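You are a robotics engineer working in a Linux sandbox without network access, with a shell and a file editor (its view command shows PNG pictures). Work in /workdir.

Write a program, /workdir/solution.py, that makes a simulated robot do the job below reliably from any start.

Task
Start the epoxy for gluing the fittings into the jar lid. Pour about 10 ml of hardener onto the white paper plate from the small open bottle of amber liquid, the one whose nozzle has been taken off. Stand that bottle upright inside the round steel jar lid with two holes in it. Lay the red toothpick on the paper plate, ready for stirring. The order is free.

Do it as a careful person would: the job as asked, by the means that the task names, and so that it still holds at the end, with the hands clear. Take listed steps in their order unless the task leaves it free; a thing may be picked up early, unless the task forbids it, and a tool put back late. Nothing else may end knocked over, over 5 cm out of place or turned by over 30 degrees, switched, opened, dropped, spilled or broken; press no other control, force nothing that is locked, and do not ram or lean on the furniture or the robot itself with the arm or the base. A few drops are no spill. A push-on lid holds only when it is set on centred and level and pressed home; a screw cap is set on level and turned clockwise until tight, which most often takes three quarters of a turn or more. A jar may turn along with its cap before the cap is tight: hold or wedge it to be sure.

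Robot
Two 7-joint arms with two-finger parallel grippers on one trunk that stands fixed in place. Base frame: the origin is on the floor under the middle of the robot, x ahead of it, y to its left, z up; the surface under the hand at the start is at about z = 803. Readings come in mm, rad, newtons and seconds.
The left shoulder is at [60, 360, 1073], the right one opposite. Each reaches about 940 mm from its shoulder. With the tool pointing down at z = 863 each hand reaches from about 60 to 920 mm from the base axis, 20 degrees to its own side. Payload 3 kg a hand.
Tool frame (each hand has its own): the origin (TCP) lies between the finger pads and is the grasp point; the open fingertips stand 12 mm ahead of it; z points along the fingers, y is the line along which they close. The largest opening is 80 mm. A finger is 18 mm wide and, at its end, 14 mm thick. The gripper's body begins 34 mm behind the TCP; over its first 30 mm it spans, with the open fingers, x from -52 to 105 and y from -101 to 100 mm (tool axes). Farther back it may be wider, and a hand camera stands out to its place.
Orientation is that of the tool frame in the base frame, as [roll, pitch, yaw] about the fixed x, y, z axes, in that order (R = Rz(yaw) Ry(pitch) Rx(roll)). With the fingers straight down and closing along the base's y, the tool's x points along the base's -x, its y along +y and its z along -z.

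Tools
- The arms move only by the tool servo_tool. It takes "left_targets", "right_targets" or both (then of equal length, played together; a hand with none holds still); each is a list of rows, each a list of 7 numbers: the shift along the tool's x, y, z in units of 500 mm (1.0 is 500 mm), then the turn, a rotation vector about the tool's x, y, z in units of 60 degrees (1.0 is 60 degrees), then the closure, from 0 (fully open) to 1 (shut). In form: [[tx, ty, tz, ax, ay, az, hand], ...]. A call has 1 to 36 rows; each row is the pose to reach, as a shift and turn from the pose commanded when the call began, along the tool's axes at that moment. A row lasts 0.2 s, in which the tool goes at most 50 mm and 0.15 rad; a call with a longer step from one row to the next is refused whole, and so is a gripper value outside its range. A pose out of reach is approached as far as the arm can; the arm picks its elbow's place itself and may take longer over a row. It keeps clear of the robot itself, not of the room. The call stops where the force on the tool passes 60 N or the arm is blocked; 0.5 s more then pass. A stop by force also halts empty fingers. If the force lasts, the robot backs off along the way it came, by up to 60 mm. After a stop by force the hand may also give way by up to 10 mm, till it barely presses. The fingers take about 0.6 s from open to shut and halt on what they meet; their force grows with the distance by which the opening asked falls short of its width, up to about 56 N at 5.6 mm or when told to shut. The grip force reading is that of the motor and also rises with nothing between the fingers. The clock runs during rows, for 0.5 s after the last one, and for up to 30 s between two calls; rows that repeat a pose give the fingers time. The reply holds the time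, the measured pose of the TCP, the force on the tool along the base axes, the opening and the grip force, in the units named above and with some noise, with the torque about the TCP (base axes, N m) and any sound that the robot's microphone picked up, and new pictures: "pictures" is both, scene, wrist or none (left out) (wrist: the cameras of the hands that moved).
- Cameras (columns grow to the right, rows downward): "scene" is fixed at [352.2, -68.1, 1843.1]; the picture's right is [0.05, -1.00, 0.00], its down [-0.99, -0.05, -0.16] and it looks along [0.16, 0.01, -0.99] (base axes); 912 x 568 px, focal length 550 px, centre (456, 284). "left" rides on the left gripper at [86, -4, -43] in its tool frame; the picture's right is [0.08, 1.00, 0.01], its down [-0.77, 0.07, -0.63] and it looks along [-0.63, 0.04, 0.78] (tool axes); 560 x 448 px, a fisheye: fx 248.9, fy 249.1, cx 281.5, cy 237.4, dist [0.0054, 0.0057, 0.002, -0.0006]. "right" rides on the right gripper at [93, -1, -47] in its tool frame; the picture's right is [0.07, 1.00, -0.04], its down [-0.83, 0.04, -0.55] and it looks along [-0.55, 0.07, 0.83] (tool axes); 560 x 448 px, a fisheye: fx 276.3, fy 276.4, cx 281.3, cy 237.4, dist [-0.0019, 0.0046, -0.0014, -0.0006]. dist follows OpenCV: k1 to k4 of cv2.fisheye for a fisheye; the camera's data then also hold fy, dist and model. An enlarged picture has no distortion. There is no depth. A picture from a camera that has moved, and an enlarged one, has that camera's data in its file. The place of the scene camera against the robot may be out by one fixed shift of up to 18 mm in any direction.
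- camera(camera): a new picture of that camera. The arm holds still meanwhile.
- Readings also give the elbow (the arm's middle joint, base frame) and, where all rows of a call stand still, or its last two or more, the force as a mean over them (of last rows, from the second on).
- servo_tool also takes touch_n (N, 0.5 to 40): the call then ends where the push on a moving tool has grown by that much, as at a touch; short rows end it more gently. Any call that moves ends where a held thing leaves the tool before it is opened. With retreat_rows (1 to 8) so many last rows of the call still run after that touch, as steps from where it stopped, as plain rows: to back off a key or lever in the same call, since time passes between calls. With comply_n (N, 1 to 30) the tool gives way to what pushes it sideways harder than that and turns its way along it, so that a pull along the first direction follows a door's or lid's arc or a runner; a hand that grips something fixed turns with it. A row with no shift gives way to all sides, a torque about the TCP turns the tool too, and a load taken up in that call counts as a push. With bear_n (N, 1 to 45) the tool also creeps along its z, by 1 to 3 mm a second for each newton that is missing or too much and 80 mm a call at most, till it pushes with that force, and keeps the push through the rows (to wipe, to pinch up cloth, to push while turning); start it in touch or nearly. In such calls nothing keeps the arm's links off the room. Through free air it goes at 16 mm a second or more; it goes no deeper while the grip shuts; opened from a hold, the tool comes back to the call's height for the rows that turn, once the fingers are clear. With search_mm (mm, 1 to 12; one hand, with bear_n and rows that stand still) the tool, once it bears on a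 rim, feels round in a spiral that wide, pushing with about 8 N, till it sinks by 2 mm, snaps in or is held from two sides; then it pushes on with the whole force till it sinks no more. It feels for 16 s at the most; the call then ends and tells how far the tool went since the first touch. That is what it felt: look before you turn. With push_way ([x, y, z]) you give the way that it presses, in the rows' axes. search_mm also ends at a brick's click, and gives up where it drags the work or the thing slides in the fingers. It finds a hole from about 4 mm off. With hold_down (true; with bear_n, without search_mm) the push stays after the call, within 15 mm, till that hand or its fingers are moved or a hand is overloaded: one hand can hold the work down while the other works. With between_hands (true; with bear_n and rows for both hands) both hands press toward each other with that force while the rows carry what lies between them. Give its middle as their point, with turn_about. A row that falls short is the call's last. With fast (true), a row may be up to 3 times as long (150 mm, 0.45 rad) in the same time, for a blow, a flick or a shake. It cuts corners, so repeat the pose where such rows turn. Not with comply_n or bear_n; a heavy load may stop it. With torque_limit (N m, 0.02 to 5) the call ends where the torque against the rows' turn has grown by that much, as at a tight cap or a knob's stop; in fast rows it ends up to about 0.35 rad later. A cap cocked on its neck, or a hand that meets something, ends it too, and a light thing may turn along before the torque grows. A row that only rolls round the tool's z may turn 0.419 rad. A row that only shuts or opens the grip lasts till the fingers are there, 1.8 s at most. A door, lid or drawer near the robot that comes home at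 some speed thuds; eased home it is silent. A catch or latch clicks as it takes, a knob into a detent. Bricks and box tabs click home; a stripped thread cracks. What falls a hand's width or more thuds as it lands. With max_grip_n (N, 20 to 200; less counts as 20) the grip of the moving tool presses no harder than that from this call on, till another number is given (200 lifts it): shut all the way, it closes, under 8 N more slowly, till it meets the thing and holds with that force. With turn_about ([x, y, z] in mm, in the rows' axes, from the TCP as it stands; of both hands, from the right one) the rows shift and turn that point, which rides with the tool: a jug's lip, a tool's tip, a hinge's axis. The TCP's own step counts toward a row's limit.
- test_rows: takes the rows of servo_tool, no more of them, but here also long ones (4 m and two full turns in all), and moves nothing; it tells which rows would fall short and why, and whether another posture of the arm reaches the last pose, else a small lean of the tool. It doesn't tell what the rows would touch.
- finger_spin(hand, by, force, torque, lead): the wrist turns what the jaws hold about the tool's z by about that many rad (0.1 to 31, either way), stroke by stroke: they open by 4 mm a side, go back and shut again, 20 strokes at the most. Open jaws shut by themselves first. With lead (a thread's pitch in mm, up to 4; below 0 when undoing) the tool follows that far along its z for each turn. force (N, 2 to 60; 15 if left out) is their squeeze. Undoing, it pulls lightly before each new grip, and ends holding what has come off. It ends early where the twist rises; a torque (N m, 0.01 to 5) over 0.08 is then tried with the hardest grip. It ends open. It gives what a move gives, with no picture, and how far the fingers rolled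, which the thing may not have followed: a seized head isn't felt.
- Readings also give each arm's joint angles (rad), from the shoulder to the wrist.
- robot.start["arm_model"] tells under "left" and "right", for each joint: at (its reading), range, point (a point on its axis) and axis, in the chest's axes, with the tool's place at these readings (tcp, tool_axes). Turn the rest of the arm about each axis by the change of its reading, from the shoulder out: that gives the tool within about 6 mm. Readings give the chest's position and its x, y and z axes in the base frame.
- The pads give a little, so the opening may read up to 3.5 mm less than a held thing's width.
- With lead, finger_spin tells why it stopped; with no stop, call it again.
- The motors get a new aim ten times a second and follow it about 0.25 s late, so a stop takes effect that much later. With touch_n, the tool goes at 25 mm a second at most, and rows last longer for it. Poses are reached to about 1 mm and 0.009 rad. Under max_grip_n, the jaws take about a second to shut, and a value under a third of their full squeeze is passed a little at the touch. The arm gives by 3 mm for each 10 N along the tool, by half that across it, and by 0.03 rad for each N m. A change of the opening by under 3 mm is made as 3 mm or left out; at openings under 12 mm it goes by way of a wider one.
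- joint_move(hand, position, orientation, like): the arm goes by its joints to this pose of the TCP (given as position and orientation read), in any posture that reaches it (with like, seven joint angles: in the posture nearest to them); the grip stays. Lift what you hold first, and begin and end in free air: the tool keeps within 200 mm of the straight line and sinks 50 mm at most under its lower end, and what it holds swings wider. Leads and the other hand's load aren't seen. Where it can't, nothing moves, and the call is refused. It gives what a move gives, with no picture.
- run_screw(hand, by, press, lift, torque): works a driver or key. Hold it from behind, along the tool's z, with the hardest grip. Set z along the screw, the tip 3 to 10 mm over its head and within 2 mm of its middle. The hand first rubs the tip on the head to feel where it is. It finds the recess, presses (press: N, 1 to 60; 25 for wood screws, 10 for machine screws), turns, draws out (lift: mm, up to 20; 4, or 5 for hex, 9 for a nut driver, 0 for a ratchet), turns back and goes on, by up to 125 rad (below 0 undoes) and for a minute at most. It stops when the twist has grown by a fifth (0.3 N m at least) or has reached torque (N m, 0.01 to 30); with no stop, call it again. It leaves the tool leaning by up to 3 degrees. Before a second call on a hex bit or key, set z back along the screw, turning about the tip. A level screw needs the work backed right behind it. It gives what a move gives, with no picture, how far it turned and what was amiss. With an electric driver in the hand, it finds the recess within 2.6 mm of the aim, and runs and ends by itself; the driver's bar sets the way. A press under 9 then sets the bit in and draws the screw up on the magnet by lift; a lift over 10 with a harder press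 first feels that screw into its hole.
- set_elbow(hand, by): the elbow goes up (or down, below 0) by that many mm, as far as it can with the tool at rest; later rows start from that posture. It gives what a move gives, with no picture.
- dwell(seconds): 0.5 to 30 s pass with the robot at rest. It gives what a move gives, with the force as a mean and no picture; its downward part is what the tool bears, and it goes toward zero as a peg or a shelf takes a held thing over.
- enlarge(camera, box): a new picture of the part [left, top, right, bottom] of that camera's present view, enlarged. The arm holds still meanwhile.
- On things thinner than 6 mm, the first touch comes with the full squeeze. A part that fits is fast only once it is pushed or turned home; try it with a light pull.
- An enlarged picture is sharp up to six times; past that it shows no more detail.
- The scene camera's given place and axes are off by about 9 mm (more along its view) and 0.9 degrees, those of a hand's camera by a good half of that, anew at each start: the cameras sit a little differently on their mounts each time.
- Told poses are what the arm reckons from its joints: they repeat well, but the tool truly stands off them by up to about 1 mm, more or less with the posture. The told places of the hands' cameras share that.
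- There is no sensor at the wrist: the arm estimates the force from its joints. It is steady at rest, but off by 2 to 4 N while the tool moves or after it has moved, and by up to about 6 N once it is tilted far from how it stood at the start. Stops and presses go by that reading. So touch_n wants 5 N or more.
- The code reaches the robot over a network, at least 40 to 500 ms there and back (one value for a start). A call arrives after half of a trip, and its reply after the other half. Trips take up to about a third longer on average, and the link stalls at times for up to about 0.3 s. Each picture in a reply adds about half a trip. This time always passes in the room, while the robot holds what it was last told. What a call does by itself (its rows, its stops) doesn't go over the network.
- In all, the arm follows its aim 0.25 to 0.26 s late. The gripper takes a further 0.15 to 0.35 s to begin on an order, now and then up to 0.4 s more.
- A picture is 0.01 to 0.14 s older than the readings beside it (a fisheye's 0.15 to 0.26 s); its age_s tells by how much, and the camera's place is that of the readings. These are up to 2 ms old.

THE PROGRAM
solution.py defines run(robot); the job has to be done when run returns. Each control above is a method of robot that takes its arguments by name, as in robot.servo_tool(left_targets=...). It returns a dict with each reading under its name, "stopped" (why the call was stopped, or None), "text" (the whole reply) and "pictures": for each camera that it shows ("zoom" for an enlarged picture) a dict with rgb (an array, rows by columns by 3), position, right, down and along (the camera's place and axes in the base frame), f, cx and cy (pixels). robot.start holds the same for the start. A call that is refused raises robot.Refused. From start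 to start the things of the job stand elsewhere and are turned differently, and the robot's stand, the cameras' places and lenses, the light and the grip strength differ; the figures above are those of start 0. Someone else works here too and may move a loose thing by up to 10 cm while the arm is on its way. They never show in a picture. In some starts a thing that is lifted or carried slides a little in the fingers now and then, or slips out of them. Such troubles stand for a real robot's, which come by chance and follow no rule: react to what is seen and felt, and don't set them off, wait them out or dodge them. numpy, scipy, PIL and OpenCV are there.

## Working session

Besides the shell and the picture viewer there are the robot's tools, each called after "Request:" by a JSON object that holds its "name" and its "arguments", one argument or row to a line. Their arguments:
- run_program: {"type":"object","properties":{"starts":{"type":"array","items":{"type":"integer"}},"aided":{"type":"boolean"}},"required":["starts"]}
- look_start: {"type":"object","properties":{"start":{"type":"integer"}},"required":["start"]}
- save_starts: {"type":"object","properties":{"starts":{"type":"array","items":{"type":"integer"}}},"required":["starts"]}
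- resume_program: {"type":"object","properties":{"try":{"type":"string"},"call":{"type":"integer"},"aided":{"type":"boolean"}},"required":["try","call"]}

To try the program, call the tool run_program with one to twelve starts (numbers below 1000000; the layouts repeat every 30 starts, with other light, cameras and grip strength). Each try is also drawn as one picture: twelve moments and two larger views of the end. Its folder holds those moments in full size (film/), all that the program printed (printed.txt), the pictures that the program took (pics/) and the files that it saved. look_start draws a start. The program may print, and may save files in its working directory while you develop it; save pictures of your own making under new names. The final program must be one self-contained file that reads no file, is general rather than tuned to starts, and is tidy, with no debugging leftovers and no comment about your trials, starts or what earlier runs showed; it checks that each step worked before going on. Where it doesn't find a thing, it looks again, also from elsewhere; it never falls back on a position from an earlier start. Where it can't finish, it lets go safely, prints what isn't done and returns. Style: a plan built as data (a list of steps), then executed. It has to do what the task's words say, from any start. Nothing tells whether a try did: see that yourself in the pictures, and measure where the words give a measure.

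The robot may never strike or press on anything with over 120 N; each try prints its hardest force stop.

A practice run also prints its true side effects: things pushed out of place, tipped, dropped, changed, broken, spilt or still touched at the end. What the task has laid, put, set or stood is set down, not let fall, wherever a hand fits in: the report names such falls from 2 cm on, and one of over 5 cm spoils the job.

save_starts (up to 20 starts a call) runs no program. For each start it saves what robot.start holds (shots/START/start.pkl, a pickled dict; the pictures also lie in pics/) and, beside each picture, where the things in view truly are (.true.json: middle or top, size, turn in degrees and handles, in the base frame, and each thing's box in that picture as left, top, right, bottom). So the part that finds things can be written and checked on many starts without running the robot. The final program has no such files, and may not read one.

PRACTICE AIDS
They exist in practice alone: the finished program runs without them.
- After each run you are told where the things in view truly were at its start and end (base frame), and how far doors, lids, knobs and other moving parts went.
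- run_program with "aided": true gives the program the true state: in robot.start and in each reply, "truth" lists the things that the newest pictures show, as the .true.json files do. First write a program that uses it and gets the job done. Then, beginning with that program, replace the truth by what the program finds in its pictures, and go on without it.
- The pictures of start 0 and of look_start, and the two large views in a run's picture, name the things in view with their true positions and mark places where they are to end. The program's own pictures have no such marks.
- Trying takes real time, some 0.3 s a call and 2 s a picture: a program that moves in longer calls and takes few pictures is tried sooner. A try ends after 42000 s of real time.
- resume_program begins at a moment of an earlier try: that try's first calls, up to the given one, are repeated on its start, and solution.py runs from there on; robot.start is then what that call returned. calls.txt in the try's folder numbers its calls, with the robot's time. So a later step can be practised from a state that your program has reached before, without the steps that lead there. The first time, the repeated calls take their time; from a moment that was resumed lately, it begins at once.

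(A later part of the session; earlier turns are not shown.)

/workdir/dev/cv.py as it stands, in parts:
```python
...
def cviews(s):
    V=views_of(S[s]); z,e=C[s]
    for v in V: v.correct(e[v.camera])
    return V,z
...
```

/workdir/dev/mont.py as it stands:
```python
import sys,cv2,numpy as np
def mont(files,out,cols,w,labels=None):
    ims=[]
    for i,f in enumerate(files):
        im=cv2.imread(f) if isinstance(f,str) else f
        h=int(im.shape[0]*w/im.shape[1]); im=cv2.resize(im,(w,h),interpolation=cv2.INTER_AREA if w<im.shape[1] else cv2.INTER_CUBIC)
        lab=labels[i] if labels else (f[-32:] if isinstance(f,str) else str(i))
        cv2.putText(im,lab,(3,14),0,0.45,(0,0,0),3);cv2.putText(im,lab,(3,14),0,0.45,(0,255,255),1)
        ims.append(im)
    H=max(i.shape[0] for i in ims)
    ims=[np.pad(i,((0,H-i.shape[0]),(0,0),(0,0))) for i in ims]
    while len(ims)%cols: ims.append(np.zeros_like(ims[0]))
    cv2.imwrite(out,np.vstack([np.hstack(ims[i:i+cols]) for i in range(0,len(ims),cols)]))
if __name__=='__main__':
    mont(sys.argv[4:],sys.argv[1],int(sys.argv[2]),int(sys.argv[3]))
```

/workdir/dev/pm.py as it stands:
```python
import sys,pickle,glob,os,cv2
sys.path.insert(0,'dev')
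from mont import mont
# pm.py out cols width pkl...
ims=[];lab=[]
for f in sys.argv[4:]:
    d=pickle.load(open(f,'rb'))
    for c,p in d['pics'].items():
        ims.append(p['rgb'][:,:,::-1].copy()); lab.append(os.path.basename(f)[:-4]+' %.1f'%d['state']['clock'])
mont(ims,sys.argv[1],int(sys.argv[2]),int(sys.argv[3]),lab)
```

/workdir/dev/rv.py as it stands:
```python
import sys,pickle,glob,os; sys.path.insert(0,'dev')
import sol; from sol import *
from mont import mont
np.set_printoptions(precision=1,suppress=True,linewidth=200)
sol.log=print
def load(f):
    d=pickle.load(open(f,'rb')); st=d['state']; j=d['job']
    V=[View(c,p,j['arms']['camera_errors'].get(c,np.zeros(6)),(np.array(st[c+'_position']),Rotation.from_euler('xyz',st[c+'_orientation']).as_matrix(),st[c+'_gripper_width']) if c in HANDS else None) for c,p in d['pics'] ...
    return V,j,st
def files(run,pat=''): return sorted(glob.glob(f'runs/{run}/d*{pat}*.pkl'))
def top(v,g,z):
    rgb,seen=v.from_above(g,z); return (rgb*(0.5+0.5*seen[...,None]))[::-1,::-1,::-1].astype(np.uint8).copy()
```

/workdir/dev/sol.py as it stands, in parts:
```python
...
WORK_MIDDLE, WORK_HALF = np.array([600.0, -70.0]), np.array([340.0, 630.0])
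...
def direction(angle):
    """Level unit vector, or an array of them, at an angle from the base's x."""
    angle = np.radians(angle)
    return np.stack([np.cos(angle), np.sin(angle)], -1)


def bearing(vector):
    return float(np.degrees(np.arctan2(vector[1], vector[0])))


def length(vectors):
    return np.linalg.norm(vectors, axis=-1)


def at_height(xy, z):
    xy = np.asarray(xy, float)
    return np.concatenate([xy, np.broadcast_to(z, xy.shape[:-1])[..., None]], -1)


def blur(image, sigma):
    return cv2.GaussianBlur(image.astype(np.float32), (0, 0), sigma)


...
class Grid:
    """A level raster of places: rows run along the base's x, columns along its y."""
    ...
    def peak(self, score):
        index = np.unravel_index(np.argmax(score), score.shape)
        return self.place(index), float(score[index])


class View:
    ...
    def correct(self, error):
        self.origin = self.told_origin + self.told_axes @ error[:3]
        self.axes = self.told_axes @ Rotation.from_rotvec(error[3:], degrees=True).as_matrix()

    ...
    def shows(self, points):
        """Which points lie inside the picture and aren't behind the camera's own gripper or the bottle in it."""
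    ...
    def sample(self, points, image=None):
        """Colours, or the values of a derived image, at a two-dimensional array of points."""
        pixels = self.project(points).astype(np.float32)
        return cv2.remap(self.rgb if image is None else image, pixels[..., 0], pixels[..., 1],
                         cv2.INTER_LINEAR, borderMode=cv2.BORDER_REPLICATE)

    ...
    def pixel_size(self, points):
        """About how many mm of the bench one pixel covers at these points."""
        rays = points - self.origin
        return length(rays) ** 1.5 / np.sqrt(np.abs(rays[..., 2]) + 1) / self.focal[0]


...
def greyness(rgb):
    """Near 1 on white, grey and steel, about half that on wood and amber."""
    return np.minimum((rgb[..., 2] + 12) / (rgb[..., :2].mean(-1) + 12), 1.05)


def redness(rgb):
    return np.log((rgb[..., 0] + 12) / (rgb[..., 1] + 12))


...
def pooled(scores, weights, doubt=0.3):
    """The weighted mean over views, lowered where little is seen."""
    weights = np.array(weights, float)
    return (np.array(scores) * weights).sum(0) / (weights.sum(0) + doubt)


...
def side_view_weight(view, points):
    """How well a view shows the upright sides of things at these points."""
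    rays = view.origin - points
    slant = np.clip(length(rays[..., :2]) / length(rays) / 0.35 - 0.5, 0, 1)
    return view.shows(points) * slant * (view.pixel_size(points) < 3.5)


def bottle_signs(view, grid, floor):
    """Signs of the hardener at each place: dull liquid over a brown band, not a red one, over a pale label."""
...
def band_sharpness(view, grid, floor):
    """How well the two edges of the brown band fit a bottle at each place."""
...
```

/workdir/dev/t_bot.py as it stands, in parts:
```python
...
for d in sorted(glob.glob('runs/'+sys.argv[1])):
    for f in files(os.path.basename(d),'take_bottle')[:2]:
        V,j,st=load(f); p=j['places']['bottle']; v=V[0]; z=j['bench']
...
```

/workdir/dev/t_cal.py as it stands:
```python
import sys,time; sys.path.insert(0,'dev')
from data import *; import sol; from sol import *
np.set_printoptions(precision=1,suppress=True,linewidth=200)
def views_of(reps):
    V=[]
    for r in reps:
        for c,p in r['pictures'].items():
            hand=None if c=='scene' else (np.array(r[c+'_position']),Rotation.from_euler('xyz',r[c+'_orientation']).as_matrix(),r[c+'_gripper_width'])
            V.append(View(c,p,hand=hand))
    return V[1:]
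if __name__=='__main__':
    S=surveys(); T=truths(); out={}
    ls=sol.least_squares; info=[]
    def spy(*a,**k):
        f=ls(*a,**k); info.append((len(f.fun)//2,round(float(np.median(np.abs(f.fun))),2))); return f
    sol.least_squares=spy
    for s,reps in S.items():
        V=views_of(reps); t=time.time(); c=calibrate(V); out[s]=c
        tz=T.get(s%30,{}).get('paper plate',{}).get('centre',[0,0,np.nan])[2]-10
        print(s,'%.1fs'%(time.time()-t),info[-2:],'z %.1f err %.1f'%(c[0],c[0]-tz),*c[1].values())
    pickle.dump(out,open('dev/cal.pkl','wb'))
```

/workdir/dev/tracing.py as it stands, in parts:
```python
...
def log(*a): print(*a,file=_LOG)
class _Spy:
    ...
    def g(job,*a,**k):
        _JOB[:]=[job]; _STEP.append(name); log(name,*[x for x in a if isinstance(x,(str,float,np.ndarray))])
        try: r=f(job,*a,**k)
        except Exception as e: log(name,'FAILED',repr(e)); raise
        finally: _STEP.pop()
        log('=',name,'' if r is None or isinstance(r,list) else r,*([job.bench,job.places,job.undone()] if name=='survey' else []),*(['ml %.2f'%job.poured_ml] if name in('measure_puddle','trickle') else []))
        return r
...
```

View /tmp/m.png

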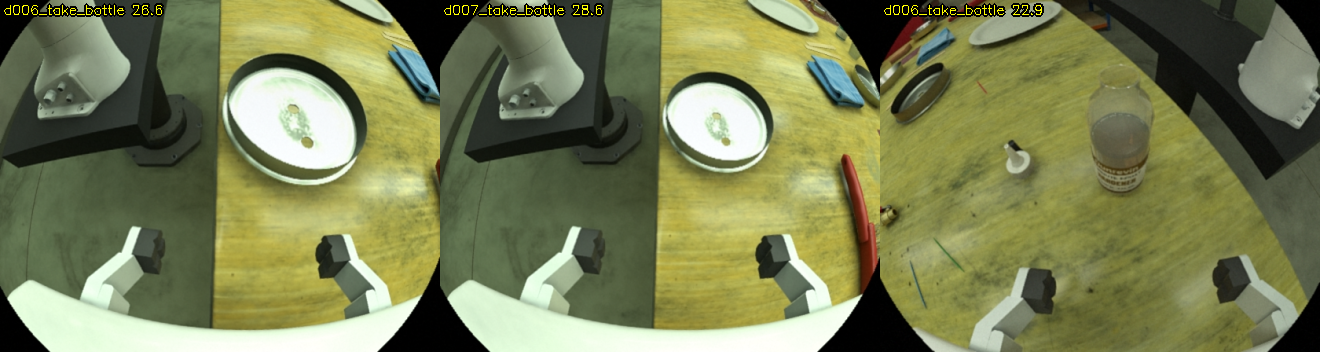

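```bash
cd /workdir && cat dev/cv.py; cat > dev/ds.py <<'E'
import sys; sys.path.insert(0,'dev')
from rv import *
_F=pickle.load(open('dev/found.pkl','rb'))
LAY={}
for (s,k),v in _F.items(): LAY.setdefault(s%30,{})[k]=v
def surveys(pat):
    """yield name, index, views, bench, layout places"""
    for d in sorted(glob.glob('runs/'+pat)):
        r=os.path.basename(d); fs=files(r); s=int(r.split('start')[1])
        if not fs: continue
        j=pickle.load(open(fs[-1],'rb'))['job']
        if not j or j['bench'] is None: continue
        sv=[f for f in fs if 'survey' in f]
        for n in range(len(sv)//4):
            V=[]
            for f in sv[4*n:4*n+4]:
                V+=load(f)[0]
            for v in V: v.correct(j['arms']['camera_errors'][v.camera])
            yield r,n,len(sv)//4,V,j['bench'],LAY[s%30]
def closeups(pat,step):
    for d in sorted(glob.glob('runs/'+pat)):
        r=os.path.basename(d); s=int(r.split('start')[1])
        for f in files(r,step):
            V,j,st=load(f); yield f[5:-4],V,j,LAY[s%30]
E
cat > dev/t_b2.py <<'E'
import sys; sys.path.insert(0,'dev')
from ds import *
np.set_printoptions(precision=2)
G=Grid(WORK_MIDDLE,WORK_HALF,3.)
rows=[]
for r,n,N,V,z,L in surveys('0[12][127]_*'):
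    if r[:3] not in('017','021','022'): continue
    if n==0: p=L['b']
    elif n==N-1 and not re_fail(r) if 0 else n==N-1 and r not in('017_start6','017_start9','017_start26','022_start126'): p=L['l']
    else: continue
    W=[side_view_weight(v,at_height(G.places,z+50))[None] for v in V]
    S=pooled([bottle_signs(v,G,z) for v in V],W,0.1); m=S.min(0); d=length(G.places-p)
    i=np.unravel_index(np.argmax(m-9*(d>10)),m.shape); q,e=G.peak(m-9*(d<30))
    rows.append((m[i]-e,r,n,'%.2f'%m[i],S[:,i[0],i[1]],'else %.2f'%e,q,'lid%.0f'%length(q-L['l'])))
rows.sort(key=lambda x:x[0]); print(len(rows))
for x in rows[:16]: print(*x[1:])
E
python3 dev/t_b2.py
```

```text
import sys; sys.path.insert(0,'dev')
from t_cal import *
from mont import mont
S=surveys(); T=truths(); C=pickle.load(open('dev/cal.pkl','rb'))
def cviews(s):
    V=views_of(S[s]); z,e=C[s]
    for v in V: v.correct(e[v.camera])
    return V,z
def tr(s,n):
    t=T.get(s%30,{}).get(n); return np.array(t['centre'][:2],float) if t else np.full(2,np.nan)Traceback (most recent call last):
  File "/workdir/dev/t_b2.py", line 6, in <module>
    for r,n,N,V,z,L in surveys('0[12][127]_*'):
                       ~~~~~~~^^^^^^^^^^^^^^^^
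  File "/workdir/dev/ds.py", line 11, in surveys
    j=pickle.load(open(fs[-1],'rb'))['job']
      ~~~~~~~~~~~~~~~~~~~~~~~~~~~~~~^^^^^^^
KeyError: 'job'
```

```bash
cd /workdir && sed -i "s/'rb'))\['job'\]/'rb')).get('job')/" dev/ds.py && python3 dev/t_b2.py; cat > dev/t_b3.py <<'E'
import sys; sys.path.insert(0,'dev')
from ds import *
ims=[]
def unwrap(v,p,z):
    a,h=np.meshgrid(np.arange(-80,80,2.),np.arange(90,-5,-.5)); f=bearing(v.origin[:2]-p)
    P=at_height(p+22.5*direction(f+a),z+h); return (v.sample(P)*(0.3+0.7*side_view_weight(v,at_height(p,z+50))))[...,::-1].astype(np.uint8)
rows=[]
for pat in sys.argv[1:]:
  for r,n,N,V,z,L in surveys(pat):
    if n==0: rows.append(np.hstack([unwrap(v,L['b'],z) for v in V]+[unwrap(load(files(r,'take_b')[0])[0][0],L['b'],z)]))
mont(rows,'/tmp/m.png',2,640,sys.argv[1:])
E
python3 dev/t_b3.py 022_start126 017_start18 021_start111 022_start113
```

```text
64
022_start119 1 0.06 [0.13 0.12 0.06 0.12 0.97] else 0.44 [ 311. -580.] lid230
021_start104 1 0.47 [0.59 0.6  0.58 0.47 0.96] else 0.58 [ 377. -583.] lid301
022_start126 0 0.59 [0.86 0.83 0.59 0.66 0.97] else 0.68 [ 305. -595.] lid77
021_start104 0 0.61 [0.82 0.79 0.72 0.61 0.98] else 0.58 [ 374. -583.] lid301
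022_start117 0 0.72 [0.82 0.75 0.77 0.72 0.92] else 0.70 [917. 323.] lid270
017_start6 0 0.60 [0.82 0.8  0.63 0.6  0.98] else 0.55 [ 299. -589.] lid79
021_start112 0 0.55 [0.61 0.69 0.55 0.55 0.95] else 0.45 [893. 254.] lid696
017_start22 0 0.54 [0.81 0.73 0.54 0.55 0.95] else 0.41 [896. 254.] lid698
021_start112 1 0.63 [0.86 0.81 0.74 0.63 0.98] else 0.48 [893. 254.] lid696
022_start115 1 0.60 [0.76 0.71 0.68 0.6  0.96] else 0.45 [ 362. -598.] lid319
022_start121 1 0.60 [0.86 0.79 0.72 0.6  0.97] else 0.44 [ 392. -589.] lid226
021_start110 1 0.60 [0.79 0.75 0.6  0.78 0.98] else 0.42 [ 875. -670.] lid541
022_start119 0 0.69 [0.79 0.82 0.69 0.7  0.98] else 0.51 [ 314. -580.] lid228
022_start121 0 0.62 [0.89 0.86 0.7  0.62 0.98] else 0.44 [ 395. -592.] lid228
017_start27 0 0.60 [0.75 0.77 0.7  0.6  0.95] else 0.41 [ 431. -568.] lid753
021_start105 0 0.50 [0.69 0.66 0.59 0.5  0.98] else 0.29 [ 395. -517.] lid624
```

View /tmp/m.png

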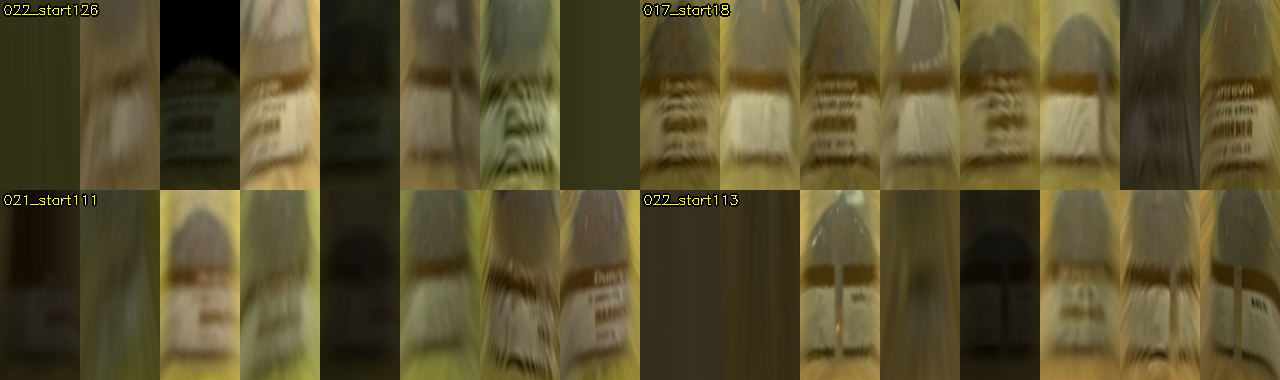

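```bash
cd /workdir && grep -E "= survey|^stand_bottle" runs/022_start119/log.txt | cut -c1-200; cat > dev/t_b4.py <<'E'
import sys; sys.path.insert(0,'dev')
from ds import *
import cv
G=Grid(WORK_MIDDLE,WORK_HALF,3.)
H=np.arange(0,70,1.); A=np.arange(-70,71,10.)
def patch(v,p,z):
    a,h=np.meshgrid(A,H); f=bearing(v.origin[:2]-p)
    return v.sample(at_height(p+22.5*direction(f+a),z+h))
def cands(V,g,z,p,name):
    W=[side_view_weight(v,at_height(g.places,z+50))[None] for v in V]
    m=pooled([bottle_signs(v,g,z) for v in V],W,0.1).min(0); o=[]
    for _ in range(6):
        q,e=g.peak(m); m[length(g.places-q)<30]=-9
        near=Grid(q,8,.5); see=[v for v in V if v.shows(at_height(q,z+50))]
        if not see: continue
        q=near.peak(blur(sum(band_sharpness(v,near,z) for v in see),2))[0]
        o.append(dict(name=name,q=q,e=e,d=length(q-p),w=[float(side_view_weight(v,at_height(q,z+50))) for v in V],px=[float(v.pixel_size(at_height(q,z+50))) for v in V],P=[patch(v,q,z) for v in V]))
    return o
D=[]
for r,n,N,V,z,L in surveys('0[12][127]_*'):
    if r[:3] not in('017','021','022'): continue
    if n==0: p=L['b']
    elif n==N-1 and r not in('017_start6','017_start9','017_start26','022_start126','022_start119'): p=L['l']
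    else: continue
    D.append(cands(V,G,z,p,f'{r}/{n}'))
for s in cv.S:
    V,z=cv.cviews(s); D.append(cands(V,G,z,LAY[s%30]['b'],f'saved{s}'))
for pat in('016_*','017_*','021_*','022_*'):
  for name,V,j,L in closeups(pat,'take_bottle'):
    p=j['places']['bottle']
    if length(V[0].hand[0][:2]-p)>50: D.append(cands(V,Grid(p,115,2.),j['bench'],p if '126' not in name else p+999,'C'+name))
pickle.dump(D,open('dev/bcands.pkl','wb'))
np.set_printoptions(precision=2)
for kind in (0,1):
  for f in (lambda c:np.log(c.mean(-1)+15),greyness,redness):
    T=[np.median(f(P),1)-np.median(f(P),1).mean() for cs in D for c in cs if c['d']<8 and (c['name'][0]=='C')==kind for P,w in zip(c['P'],c['w']) if w>.8]
    print(np.mean(T,0)[::3])
E
python3 dev/t_b4.py
```

```text
= survey  797.5632278041653 {'plate': array([708.2, -44.3]), 'lid': array([ 477.3, -421. ]), 'bottle': array([526.,  28.]), 'toothpick': array([716.6, 151.3,  27.8])} ['pour the hardener on the plate'
stand_bottle right [ 478.3 -421.3]
= survey  797.5632278041653 {'plate': array([708.2, -44.5]), 'lid': array([ 481.2, -423.9]), 'bottle': array([ 497.3, -422.8]), 'toothpick': array([710. , -43.8,  13.6])} []
[ 0.1   0.08 -0.02 -0.21 -0.11  0.1   0.14  0.17  0.16  0.12  0.15  0.22  0.21  0.2   0.11 -0.21 -0.35 -0.37 -0.22 -0.08 -0.05 -0.04 -0.04 -0.02]
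[-0.05 -0.04 -0.04 -0.07 -0.01  0.07  0.08  0.09  0.07  0.06  0.06  0.08  0.08  0.07  0.02 -0.12 -0.2  -0.2  -0.09 -0.01  0.02  0.03  0.04  0.05]
[-0.02 -0.02 -0.01  0.01 -0.01 -0.03 -0.04 -0.04 -0.04 -0.03 -0.03 -0.03 -0.04 -0.03  0.    0.06  0.1   0.1   0.06  0.02  0.   -0.01 -0.01 -0.01]
[ 0.01 -0.02 -0.07 -0.27 -0.18  0.14  0.16  0.19  0.19  0.14  0.16  0.24  0.24  0.23  0.21 -0.26 -0.29 -0.4  -0.2  -0.04 -0.04 -0.05 -0.04 -0.03]
[-0.08 -0.06 -0.05 -0.08 -0.03  0.08  0.09  0.1   0.09  0.06  0.06  0.09  0.1   0.1   0.07 -0.14 -0.2  -0.24 -0.09 -0.    0.01  0.02  0.04  0.05]
[-0.   -0.   -0.    0.02  0.01 -0.03 -0.04 -0.04 -0.04 -0.02 -0.03 -0.04 -0.05 -0.04 -0.02  0.08  0.1   0.12  0.05  0.   -0.01 -0.01 -0.02 -0.02]
```

```bash
cd /workdir && cat > dev/t_b5.py <<'E'
import sys; sys.path.insert(0,'dev')
from rv import *
D=pickle.load(open('dev/bcands.pkl','rb'))
H=np.arange(0,70,1.)
def prof(k): return np.interp(H,*np.transpose(k))
PALE=prof([(5,0),(9,-.5),(12,-.3),(15,.4),(41,.6),(45,-.8),(52,-1),(57,0),(70,0)])
def ncc(x,t):
    x=x-x.mean(0); t=t-t.mean()
    return (t@x)/np.linalg.norm(t)/np.sqrt((x**2).sum(0)+EPS**2*len(t))
def score(P,lo,hi):
    g=greyness(P)[lo:hi]; l=np.log(P.mean(-1)+15)[lo:hi]; r=redness(P)[lo:hi]
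    grp=lambda x:x.reshape(len(x),5,3).mean(2)
    return np.array([ncc(grp(x),PALE[lo:hi]).mean() for x in (g,l/2,-2*r)])
for EPS,lo,hi,doubt,comb in ((.02,6,64,.3,np.min),(.02,6,64,.3,np.mean),(.02,6,64,.1,np.min),(.02,16,64,.3,np.min),(.04,6,64,.3,np.min),(.02,6,69,.3,np.min)):
  print(EPS,lo,hi,doubt,comb.__name__)
  for kind in (0,1):
    T=[];F=[];miss=[]
    for cs in D:
        if not cs or (cs[0]['name'][0]=='C')!=kind: continue
        for c in cs:
            w=np.array(c['w']); s=comb(pooled([score(P,lo,hi) for P in c['P']],w[:,None],doubt))
            (T if c['d']<10 else F).append((round(float(s),2),c['name'][-20:],round(c['e'],2)))
        if min(c['d'] for c in cs)>10 and '126' not in cs[0]['name']: miss.append(cs[0]['name'])
    print('  T',len(T),sorted(T)[:3],'med',np.median([t[0] for t in T]),'\n  F',sorted(F)[-3:],miss)
E
python3 dev/t_b5.py; python3 dev/pm.py /tmp/m.png 4 330 $(ls runs/022_start119/d*survey.pkl | tail -4)
```

```text
0.02 6 64 0.3 min
  T 93 [(0.43, '021_start104/1', 0.47), (0.46, '022_start123/2', 0.59), (0.47, '021_start108/1', 0.54)] med 0.68 
  F [(0.39, '017_start38/1', 0.26), (0.43, '017_start23/0', 0.21), (0.44, '022_start113/0', 0.27)] []
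  T 48 [(0.54, 't26/d028_take_bottle', 0.61), (0.55, 't24/d006_take_bottle', 0.64), (0.56, 'rt6/d018_take_bottle', 0.66)] med 0.625 
  F [(0.26, 't26/d028_take_bottle', 0.34), (0.27, '114/d006_take_bottle', 0.17), (0.29, 'rt6/d006_take_bottle', 0.14)] []
0.02 6 64 0.3 mean
  T 93 [(0.45, '021_start104/1', 0.47), (0.51, '021_start108/1', 0.54), (0.54, '017_start13/1', 0.52)] med 0.73 
  F [(0.44, '017_start23/0', 0.21), (0.44, '022_start113/0', 0.27), (0.46, '017_start38/1', 0.26)] []
  T 48 [(0.56, 't26/d028_take_bottle', 0.61), (0.58, 't12/d006_take_bottle', 0.37), (0.59, '116/d006_take_bottle', 0.72)] med 0.65 
  F [(0.33, 'rt6/d006_take_bottle', 0.14), (0.33, 't26/d028_take_bottle', 0.34), (0.37, '114/d006_take_bottle', 0.17)] []
0.02 6 64 0.1 min
  T 93 [(0.47, '021_start104/1', 0.47), (0.47, '022_start123/2', 0.59), (0.51, '021_start108/1', 0.54)] med 0.72 
  F [(0.43, '017_start38/1', 0.26), (0.51, '017_start23/0', 0.21), (0.52, '022_start113/0', 0.27)] []
  T 48 [(0.64, 't26/d028_take_bottle', 0.61), (0.65, 't24/d006_take_bottle', 0.64), (0.66, 'rt6/d018_take_bottle', 0.66)] med 0.735 
  F [(0.31, 't22/d006_take_bottle', 0.22), (0.31, 't26/d028_take_bottle', 0.34), (0.35, 'rt6/d006_take_bottle', 0.14)] []
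0.02 16 64 0.3 min
  T 93 [(0.52, '021_start104/1', 0.47), (0.56, '017_start38/1', 0.7), (0.56, '021_start108/1', 0.54)] med 0.75 
  F [(0.52, 'saved35', 0.17), (0.54, '022_start113/0', 0.27), (0.55, '017_start23/0', 0.21)] []
  T 48 [(0.55, 't26/d028_take_bottle', 0.61), (0.56, 't18/d006_take_bottle', 0.47), (0.56, 't21/d006_take_bottle', 0.78)] med 0.635 
  F [(0.33, 't26/d028_take_bottle', 0.34), (0.34, '114/d006_take_bottle', 0.17), (0.35, 'rt6/d006_take_bottle', 0.14)] []
0.04 6 64 0.3 min
  T 93 [(0.4, '021_start104/1', 0.47), (0.43, '022_start123/2', 0.59), (0.44, '021_start108/1', 0.54)] med 0.62 
  F [(0.37, '017_start38/1', 0.26), (0.39, '017_start23/0', 0.21), (0.4, '022_start113/0', 0.27)] []
  T 48 [(0.47, 't26/d028_take_bottle', 0.61), (0.5, 't24/d006_take_bottle', 0.64), (0.5, 't26/d045_take_bottle', 0.39)] med 0.59 
  F [(0.22, '114/d006_take_bottle', 0.17), (0.25, 'rt6/d006_take_bottle', 0.14), (0.25, 't26/d028_take_bottle', 0.34)] []
0.02 6 69 0.3 min
  T 93 [(0.42, '021_start104/1', 0.47), (0.44, '022_start123/2', 0.59), (0.46, '021_start108/1', 0.54)] med 0.67 
  F [(0.39, '017_start38/1', 0.26), (0.39, '022_start113/0', 0.27), (0.4, '017_start23/0', 0.21)] []
  T 48 [(0.52, 't26/d028_take_bottle', 0.61), (0.54, 'rt6/d018_take_bottle', 0.66), (0.54, 'rt6/d030_take_bottle', 0.65)] med 0.62 
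  F [(0.25, 't22/d006_take_bottle', 0.22), (0.26, '114/d006_take_bottle', 0.17), (0.26, 'rt6/d006_take_bottle', 0.14)] []
```

View /tmp/m.png

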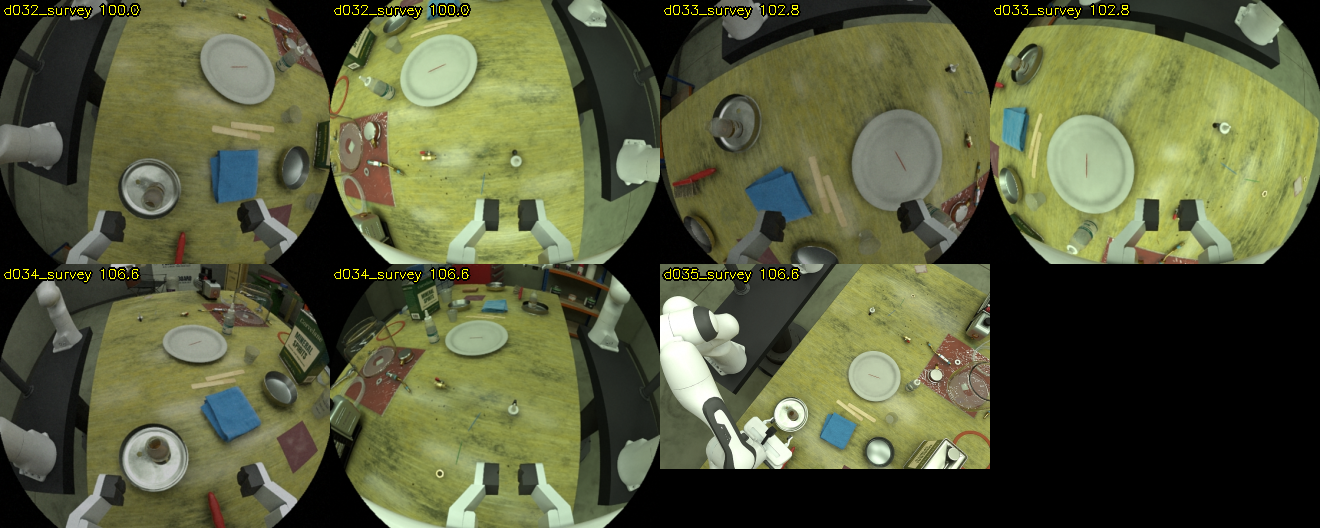

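```bash
cd /workdir && python3 - <<'E'
import pickle,glob
for f in sorted(glob.glob('runs/022_start119/d*.pkl')):
    d=pickle.load(open(f,'rb')); T=d['truth'] or []
    T=T if isinstance(T,list) else [dict(v,name=k) if isinstance(v,dict) else v for k,v in T.items()]
    print(f[-24:],[(t.get('name')[-6:],t.get('centre')) for t in T if isinstance(t,dict) and t.get('name') in('epoxy hardener bottle','steel jar lid')])
E
grep -A7 "^stand_bottle" runs/022_start119/log.txt | cut -c1-190
cat >> dev/t_b5.py <<'E'
print('---'); EPS=.02
for kind in (0,1):
    T=[];F=[]
    for cs in D:
        if not cs or (cs[0]['name'][0]=='C')!=kind: continue
        for c in cs:
            w=np.array(c['w']); s=np.min(pooled([score(P,6,64) for P in c['P']],w[:,None],.3))
            (T if c['d']<10 else F).append((round(float(np.sqrt(max(s,0)*max(c['e'],0))),2),round(float(s),2),round(c['e'],2),c['name'][-20:],c['q'].round().tolist()))
    print(*sorted(T)[:4],'',*sorted(F)[-5:],'',sep='\n')
E
python3 dev/t_b5.py | sed -n '/---/,$p'
```

```text
start119/d001_survey.pkl []
start119/d002_survey.pkl [('bottle', [526.0, 28.0, 855.0]), ('ar lid', [477.0, -421.0, 812.0])]
start119/d003_survey.pkl [('bottle', [526.0, 28.0, 855.0]), ('ar lid', [477.0, -421.0, 812.0])]
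start119/d004_survey.pkl []
119/d006_take_bottle.pkl [('bottle', [526.0, 28.0, 855.0]), ('ar lid', [477.0, -421.0, 812.0])]
119/d007_take_bottle.pkl [('bottle', [526.0, 28.0, 855.0]), ('ar lid', [477.0, -421.0, 812.0])]
2_start119/d010_pour.pkl []
/d012_measure_puddle.pkl [('bottle', [719.0, -101.0, 875.0]), ('ar lid', [477.0, -421.0, 812.0])]
/d013_measure_puddle.pkl [('bottle', [719.0, -103.0, 875.0]), ('ar lid', [477.0, -421.0, 812.0])]
19/d015_stand_in_lid.pkl []
/d022_take_toothpick.pkl []
/d026_take_toothpick.pkl []
19/d027_lay_on_plate.pkl [('bottle', [496.0, -421.0, 857.0]), ('ar lid', [478.0, -421.0, 812.0])]
start119/d032_survey.pkl []
start119/d033_survey.pkl [('bottle', [496.0, -421.0, 857.0]), ('ar lid', [478.0, -421.0, 812.0])]
start119/d034_survey.pkl []
start119/d035_survey.pkl []
stand_bottle right [ 478.3 -421.3]
   #16 servo_tool t=50.8 (96) rx6 [478.0, -420.4, 930.1] F[0.3, 1.0, -0.1] w43.8 g28.2 q[-0.302, 0.271, -0.164, 2.217, 0.742, 1.543, 0.456] 
   #17 servo_tool t=58.6 (105) rx36 [478.3, -420.9, 887.7] F[0.0, -0.2, 1.0] w43.8 g28.0 q[-0.304, 0.365, -0.157, 2.208, 0.763, 1.484, 0.396] 
   #18 servo_tool t=62.1 (115) rx26 [477.7, -421.1, 873.3] F[1.4, 0.7, 2.3] w43.8 g27.7 q[-0.305, 0.398, -0.154, 2.203, 0.77, 1.464, 0.377] stopped in row 15 (right hand): the force on the t
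touch 2.7367721958346465
   #19 servo_tool t=63.9 (124) rx3 [477.8, -421.1, 873.4] F[2.2, 0.5, 2.5] w80.1 g0.2 q[-0.305, 0.398, -0.154, 2.203, 0.77, 1.464, 0.377] 
   #20 servo_tool t=66.5 (136) rx10 [495.8, -488.4, 1007.3] F[0.4, -1.1, 0.3] w79.8 g0.0 q[-0.377, 0.262, -0.213, 2.004, 0.668, 1.768, 0.529] 
= stand_bottle 
---
(0.45, 0.43, 0.47, '021_start104/1', [432.0, -290.0])
(0.5, 0.47, 0.54, '021_start108/1', [524.0, -356.0])
(0.52, 0.46, 0.59, '022_start123/2', [724.0, 158.0])
(0.52, 0.58, 0.46, '022_start120/0', [530.0, 290.0])

(0.32, 0.22, 0.45, '022_start115/1', [360.0, -600.0])
(0.32, 0.33, 0.32, '022_start119/0', [754.0, -645.0])
(0.32, 0.39, 0.26, '017_start38/1', [928.0, 345.0])
(0.34, 0.44, 0.27, '022_start113/0', [337.0, -503.0])
(0.35, 0.25, 0.5, '022_start115/0', [360.0, -598.0])

(0.46, 0.57, 0.37, 't12/d006_take_bottle', [428.0, 434.0])
(0.47, 0.56, 0.39, 't26/d045_take_bottle', [608.0, -326.0])
(0.52, 0.57, 0.47, 't18/d006_take_bottle', [420.0, 32.0])
(0.52, 0.6, 0.45, 't26/d046_take_bottle', [608.0, -325.0])

(0.22, 0.16, 0.32, 't27/d006_take_bottle', [350.0, 346.0])
(0.22, 0.27, 0.17, '114/d006_take_bottle', [605.0, 274.0])
(0.24, 0.26, 0.22, 't22/d006_take_bottle', [464.0, 268.0])
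(0.25, 0.2, 0.32, '112/d006_take_bottle', [597.0, 239.0])
(0.3, 0.26, 0.34, 't26/d028_take_bottle', [495.0, -414.0])
```

```bash
cd /workdir && ls runs/022_start119/film; python3 - <<'E'
import sys; sys.path.insert(0,'dev')
from rv import *
fs=sorted(glob.glob('runs/022_start119/film/*.png'))[4:10]
print(cv2.imread(fs[0]).shape)
V,j,st=load('runs/022_start119/d015_stand_in_lid.pkl')
mont([cv2.imread(f) for f in fs[:5]]+[V[0].rgb[...,::-1].astype(np.uint8)],'/tmp/m.png',3,440,[f[-10:] for f in fs])
for r in sorted(glob.glob('runs/022_*')):
    o=[]
    for f in sorted(glob.glob(r+'/d*.pkl')):
        d=pickle.load(open(f,'rb')); T={t['name']:t for t in d['truth'] or []}
        if 'epoxy hardener bottle' in T and 'steel jar lid' in T: o=[f[-16:],np.subtract(T['epoxy hardener bottle']['centre'],T['steel jar lid']['centre'])]
    print(r,*o)
E
```

```text
00_0s.png
01_10s.png
02_21s.png
03_33s.png
04_41s.png
05_59s.png
06_64s.png
07_80s.png
08_87s.png
09_100s.png
10_107s.png
11_107s.png
(400, 640, 3)
runs/022_start113 /d033_survey.pkl [ 2.  2. 45.]
runs/022_start114 /d046_survey.pkl [-1. -2. 45.]
runs/022_start115 /d033_survey.pkl [ 0.  2. 45.]
runs/022_start116 lay_on_plate.pkl [-1.  2. 45.]
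runs/022_start117 /d035_survey.pkl [ 1. -1. 45.]
runs/022_start118 /d052_survey.pkl [-2.  1. 45.]
runs/022_start119 /d033_survey.pkl [18.  0. 45.]
runs/022_start120 /d033_survey.pkl [ 0. -1. 45.]
runs/022_start121 /d043_survey.pkl [ 1.  2. 45.]
runs/022_start122 /d033_survey.pkl [-1.  2. 45.]
runs/022_start123 /d049_survey.pkl [ 1. -3. 45.]
runs/022_start126
```

View /tmp/m.png

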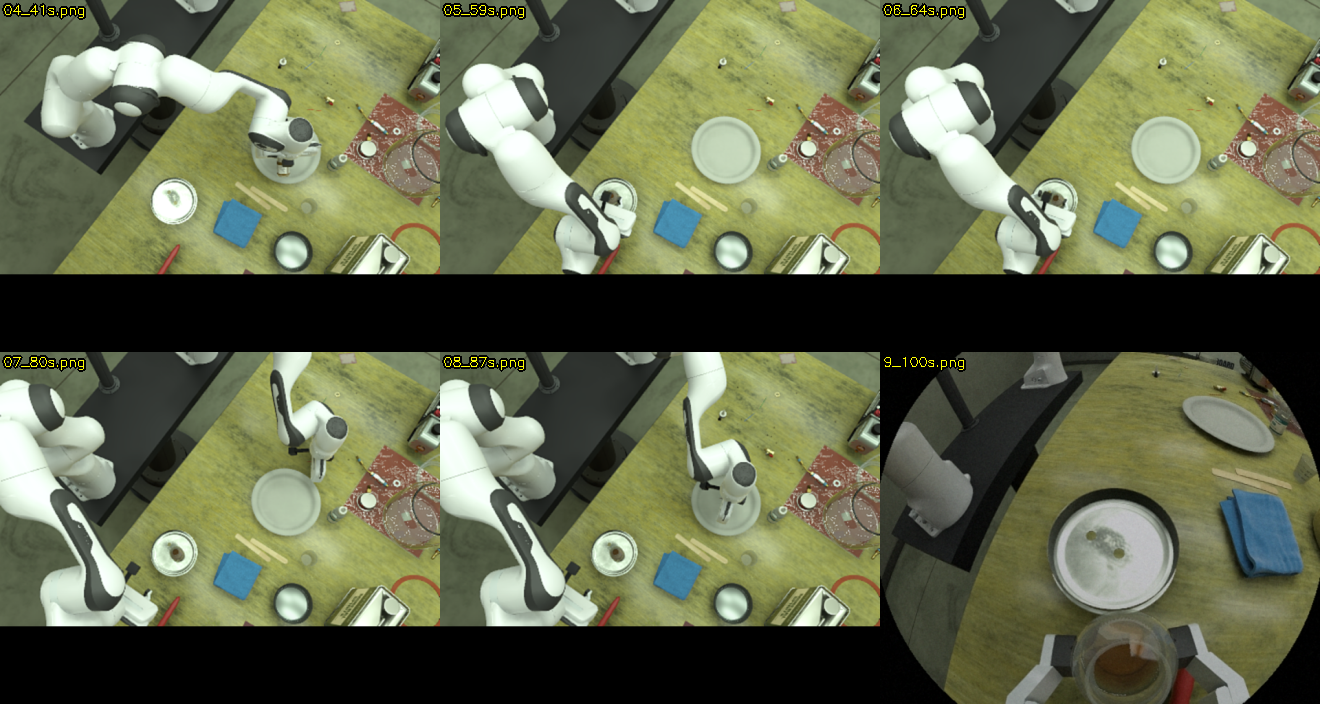

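```bash
cd /workdir && python3 - <<'E'
import sys; sys.path.insert(0,'dev')
from rv import *
fs=sorted(glob.glob('runs/022_start119/film/*.png'))[5:8]
mont([cv2.imread(f)[245:345,205:305] for f in fs],'/tmp/m.png',3,360,[f[-10:] for f in fs])
E
```

```text
(no output)
```

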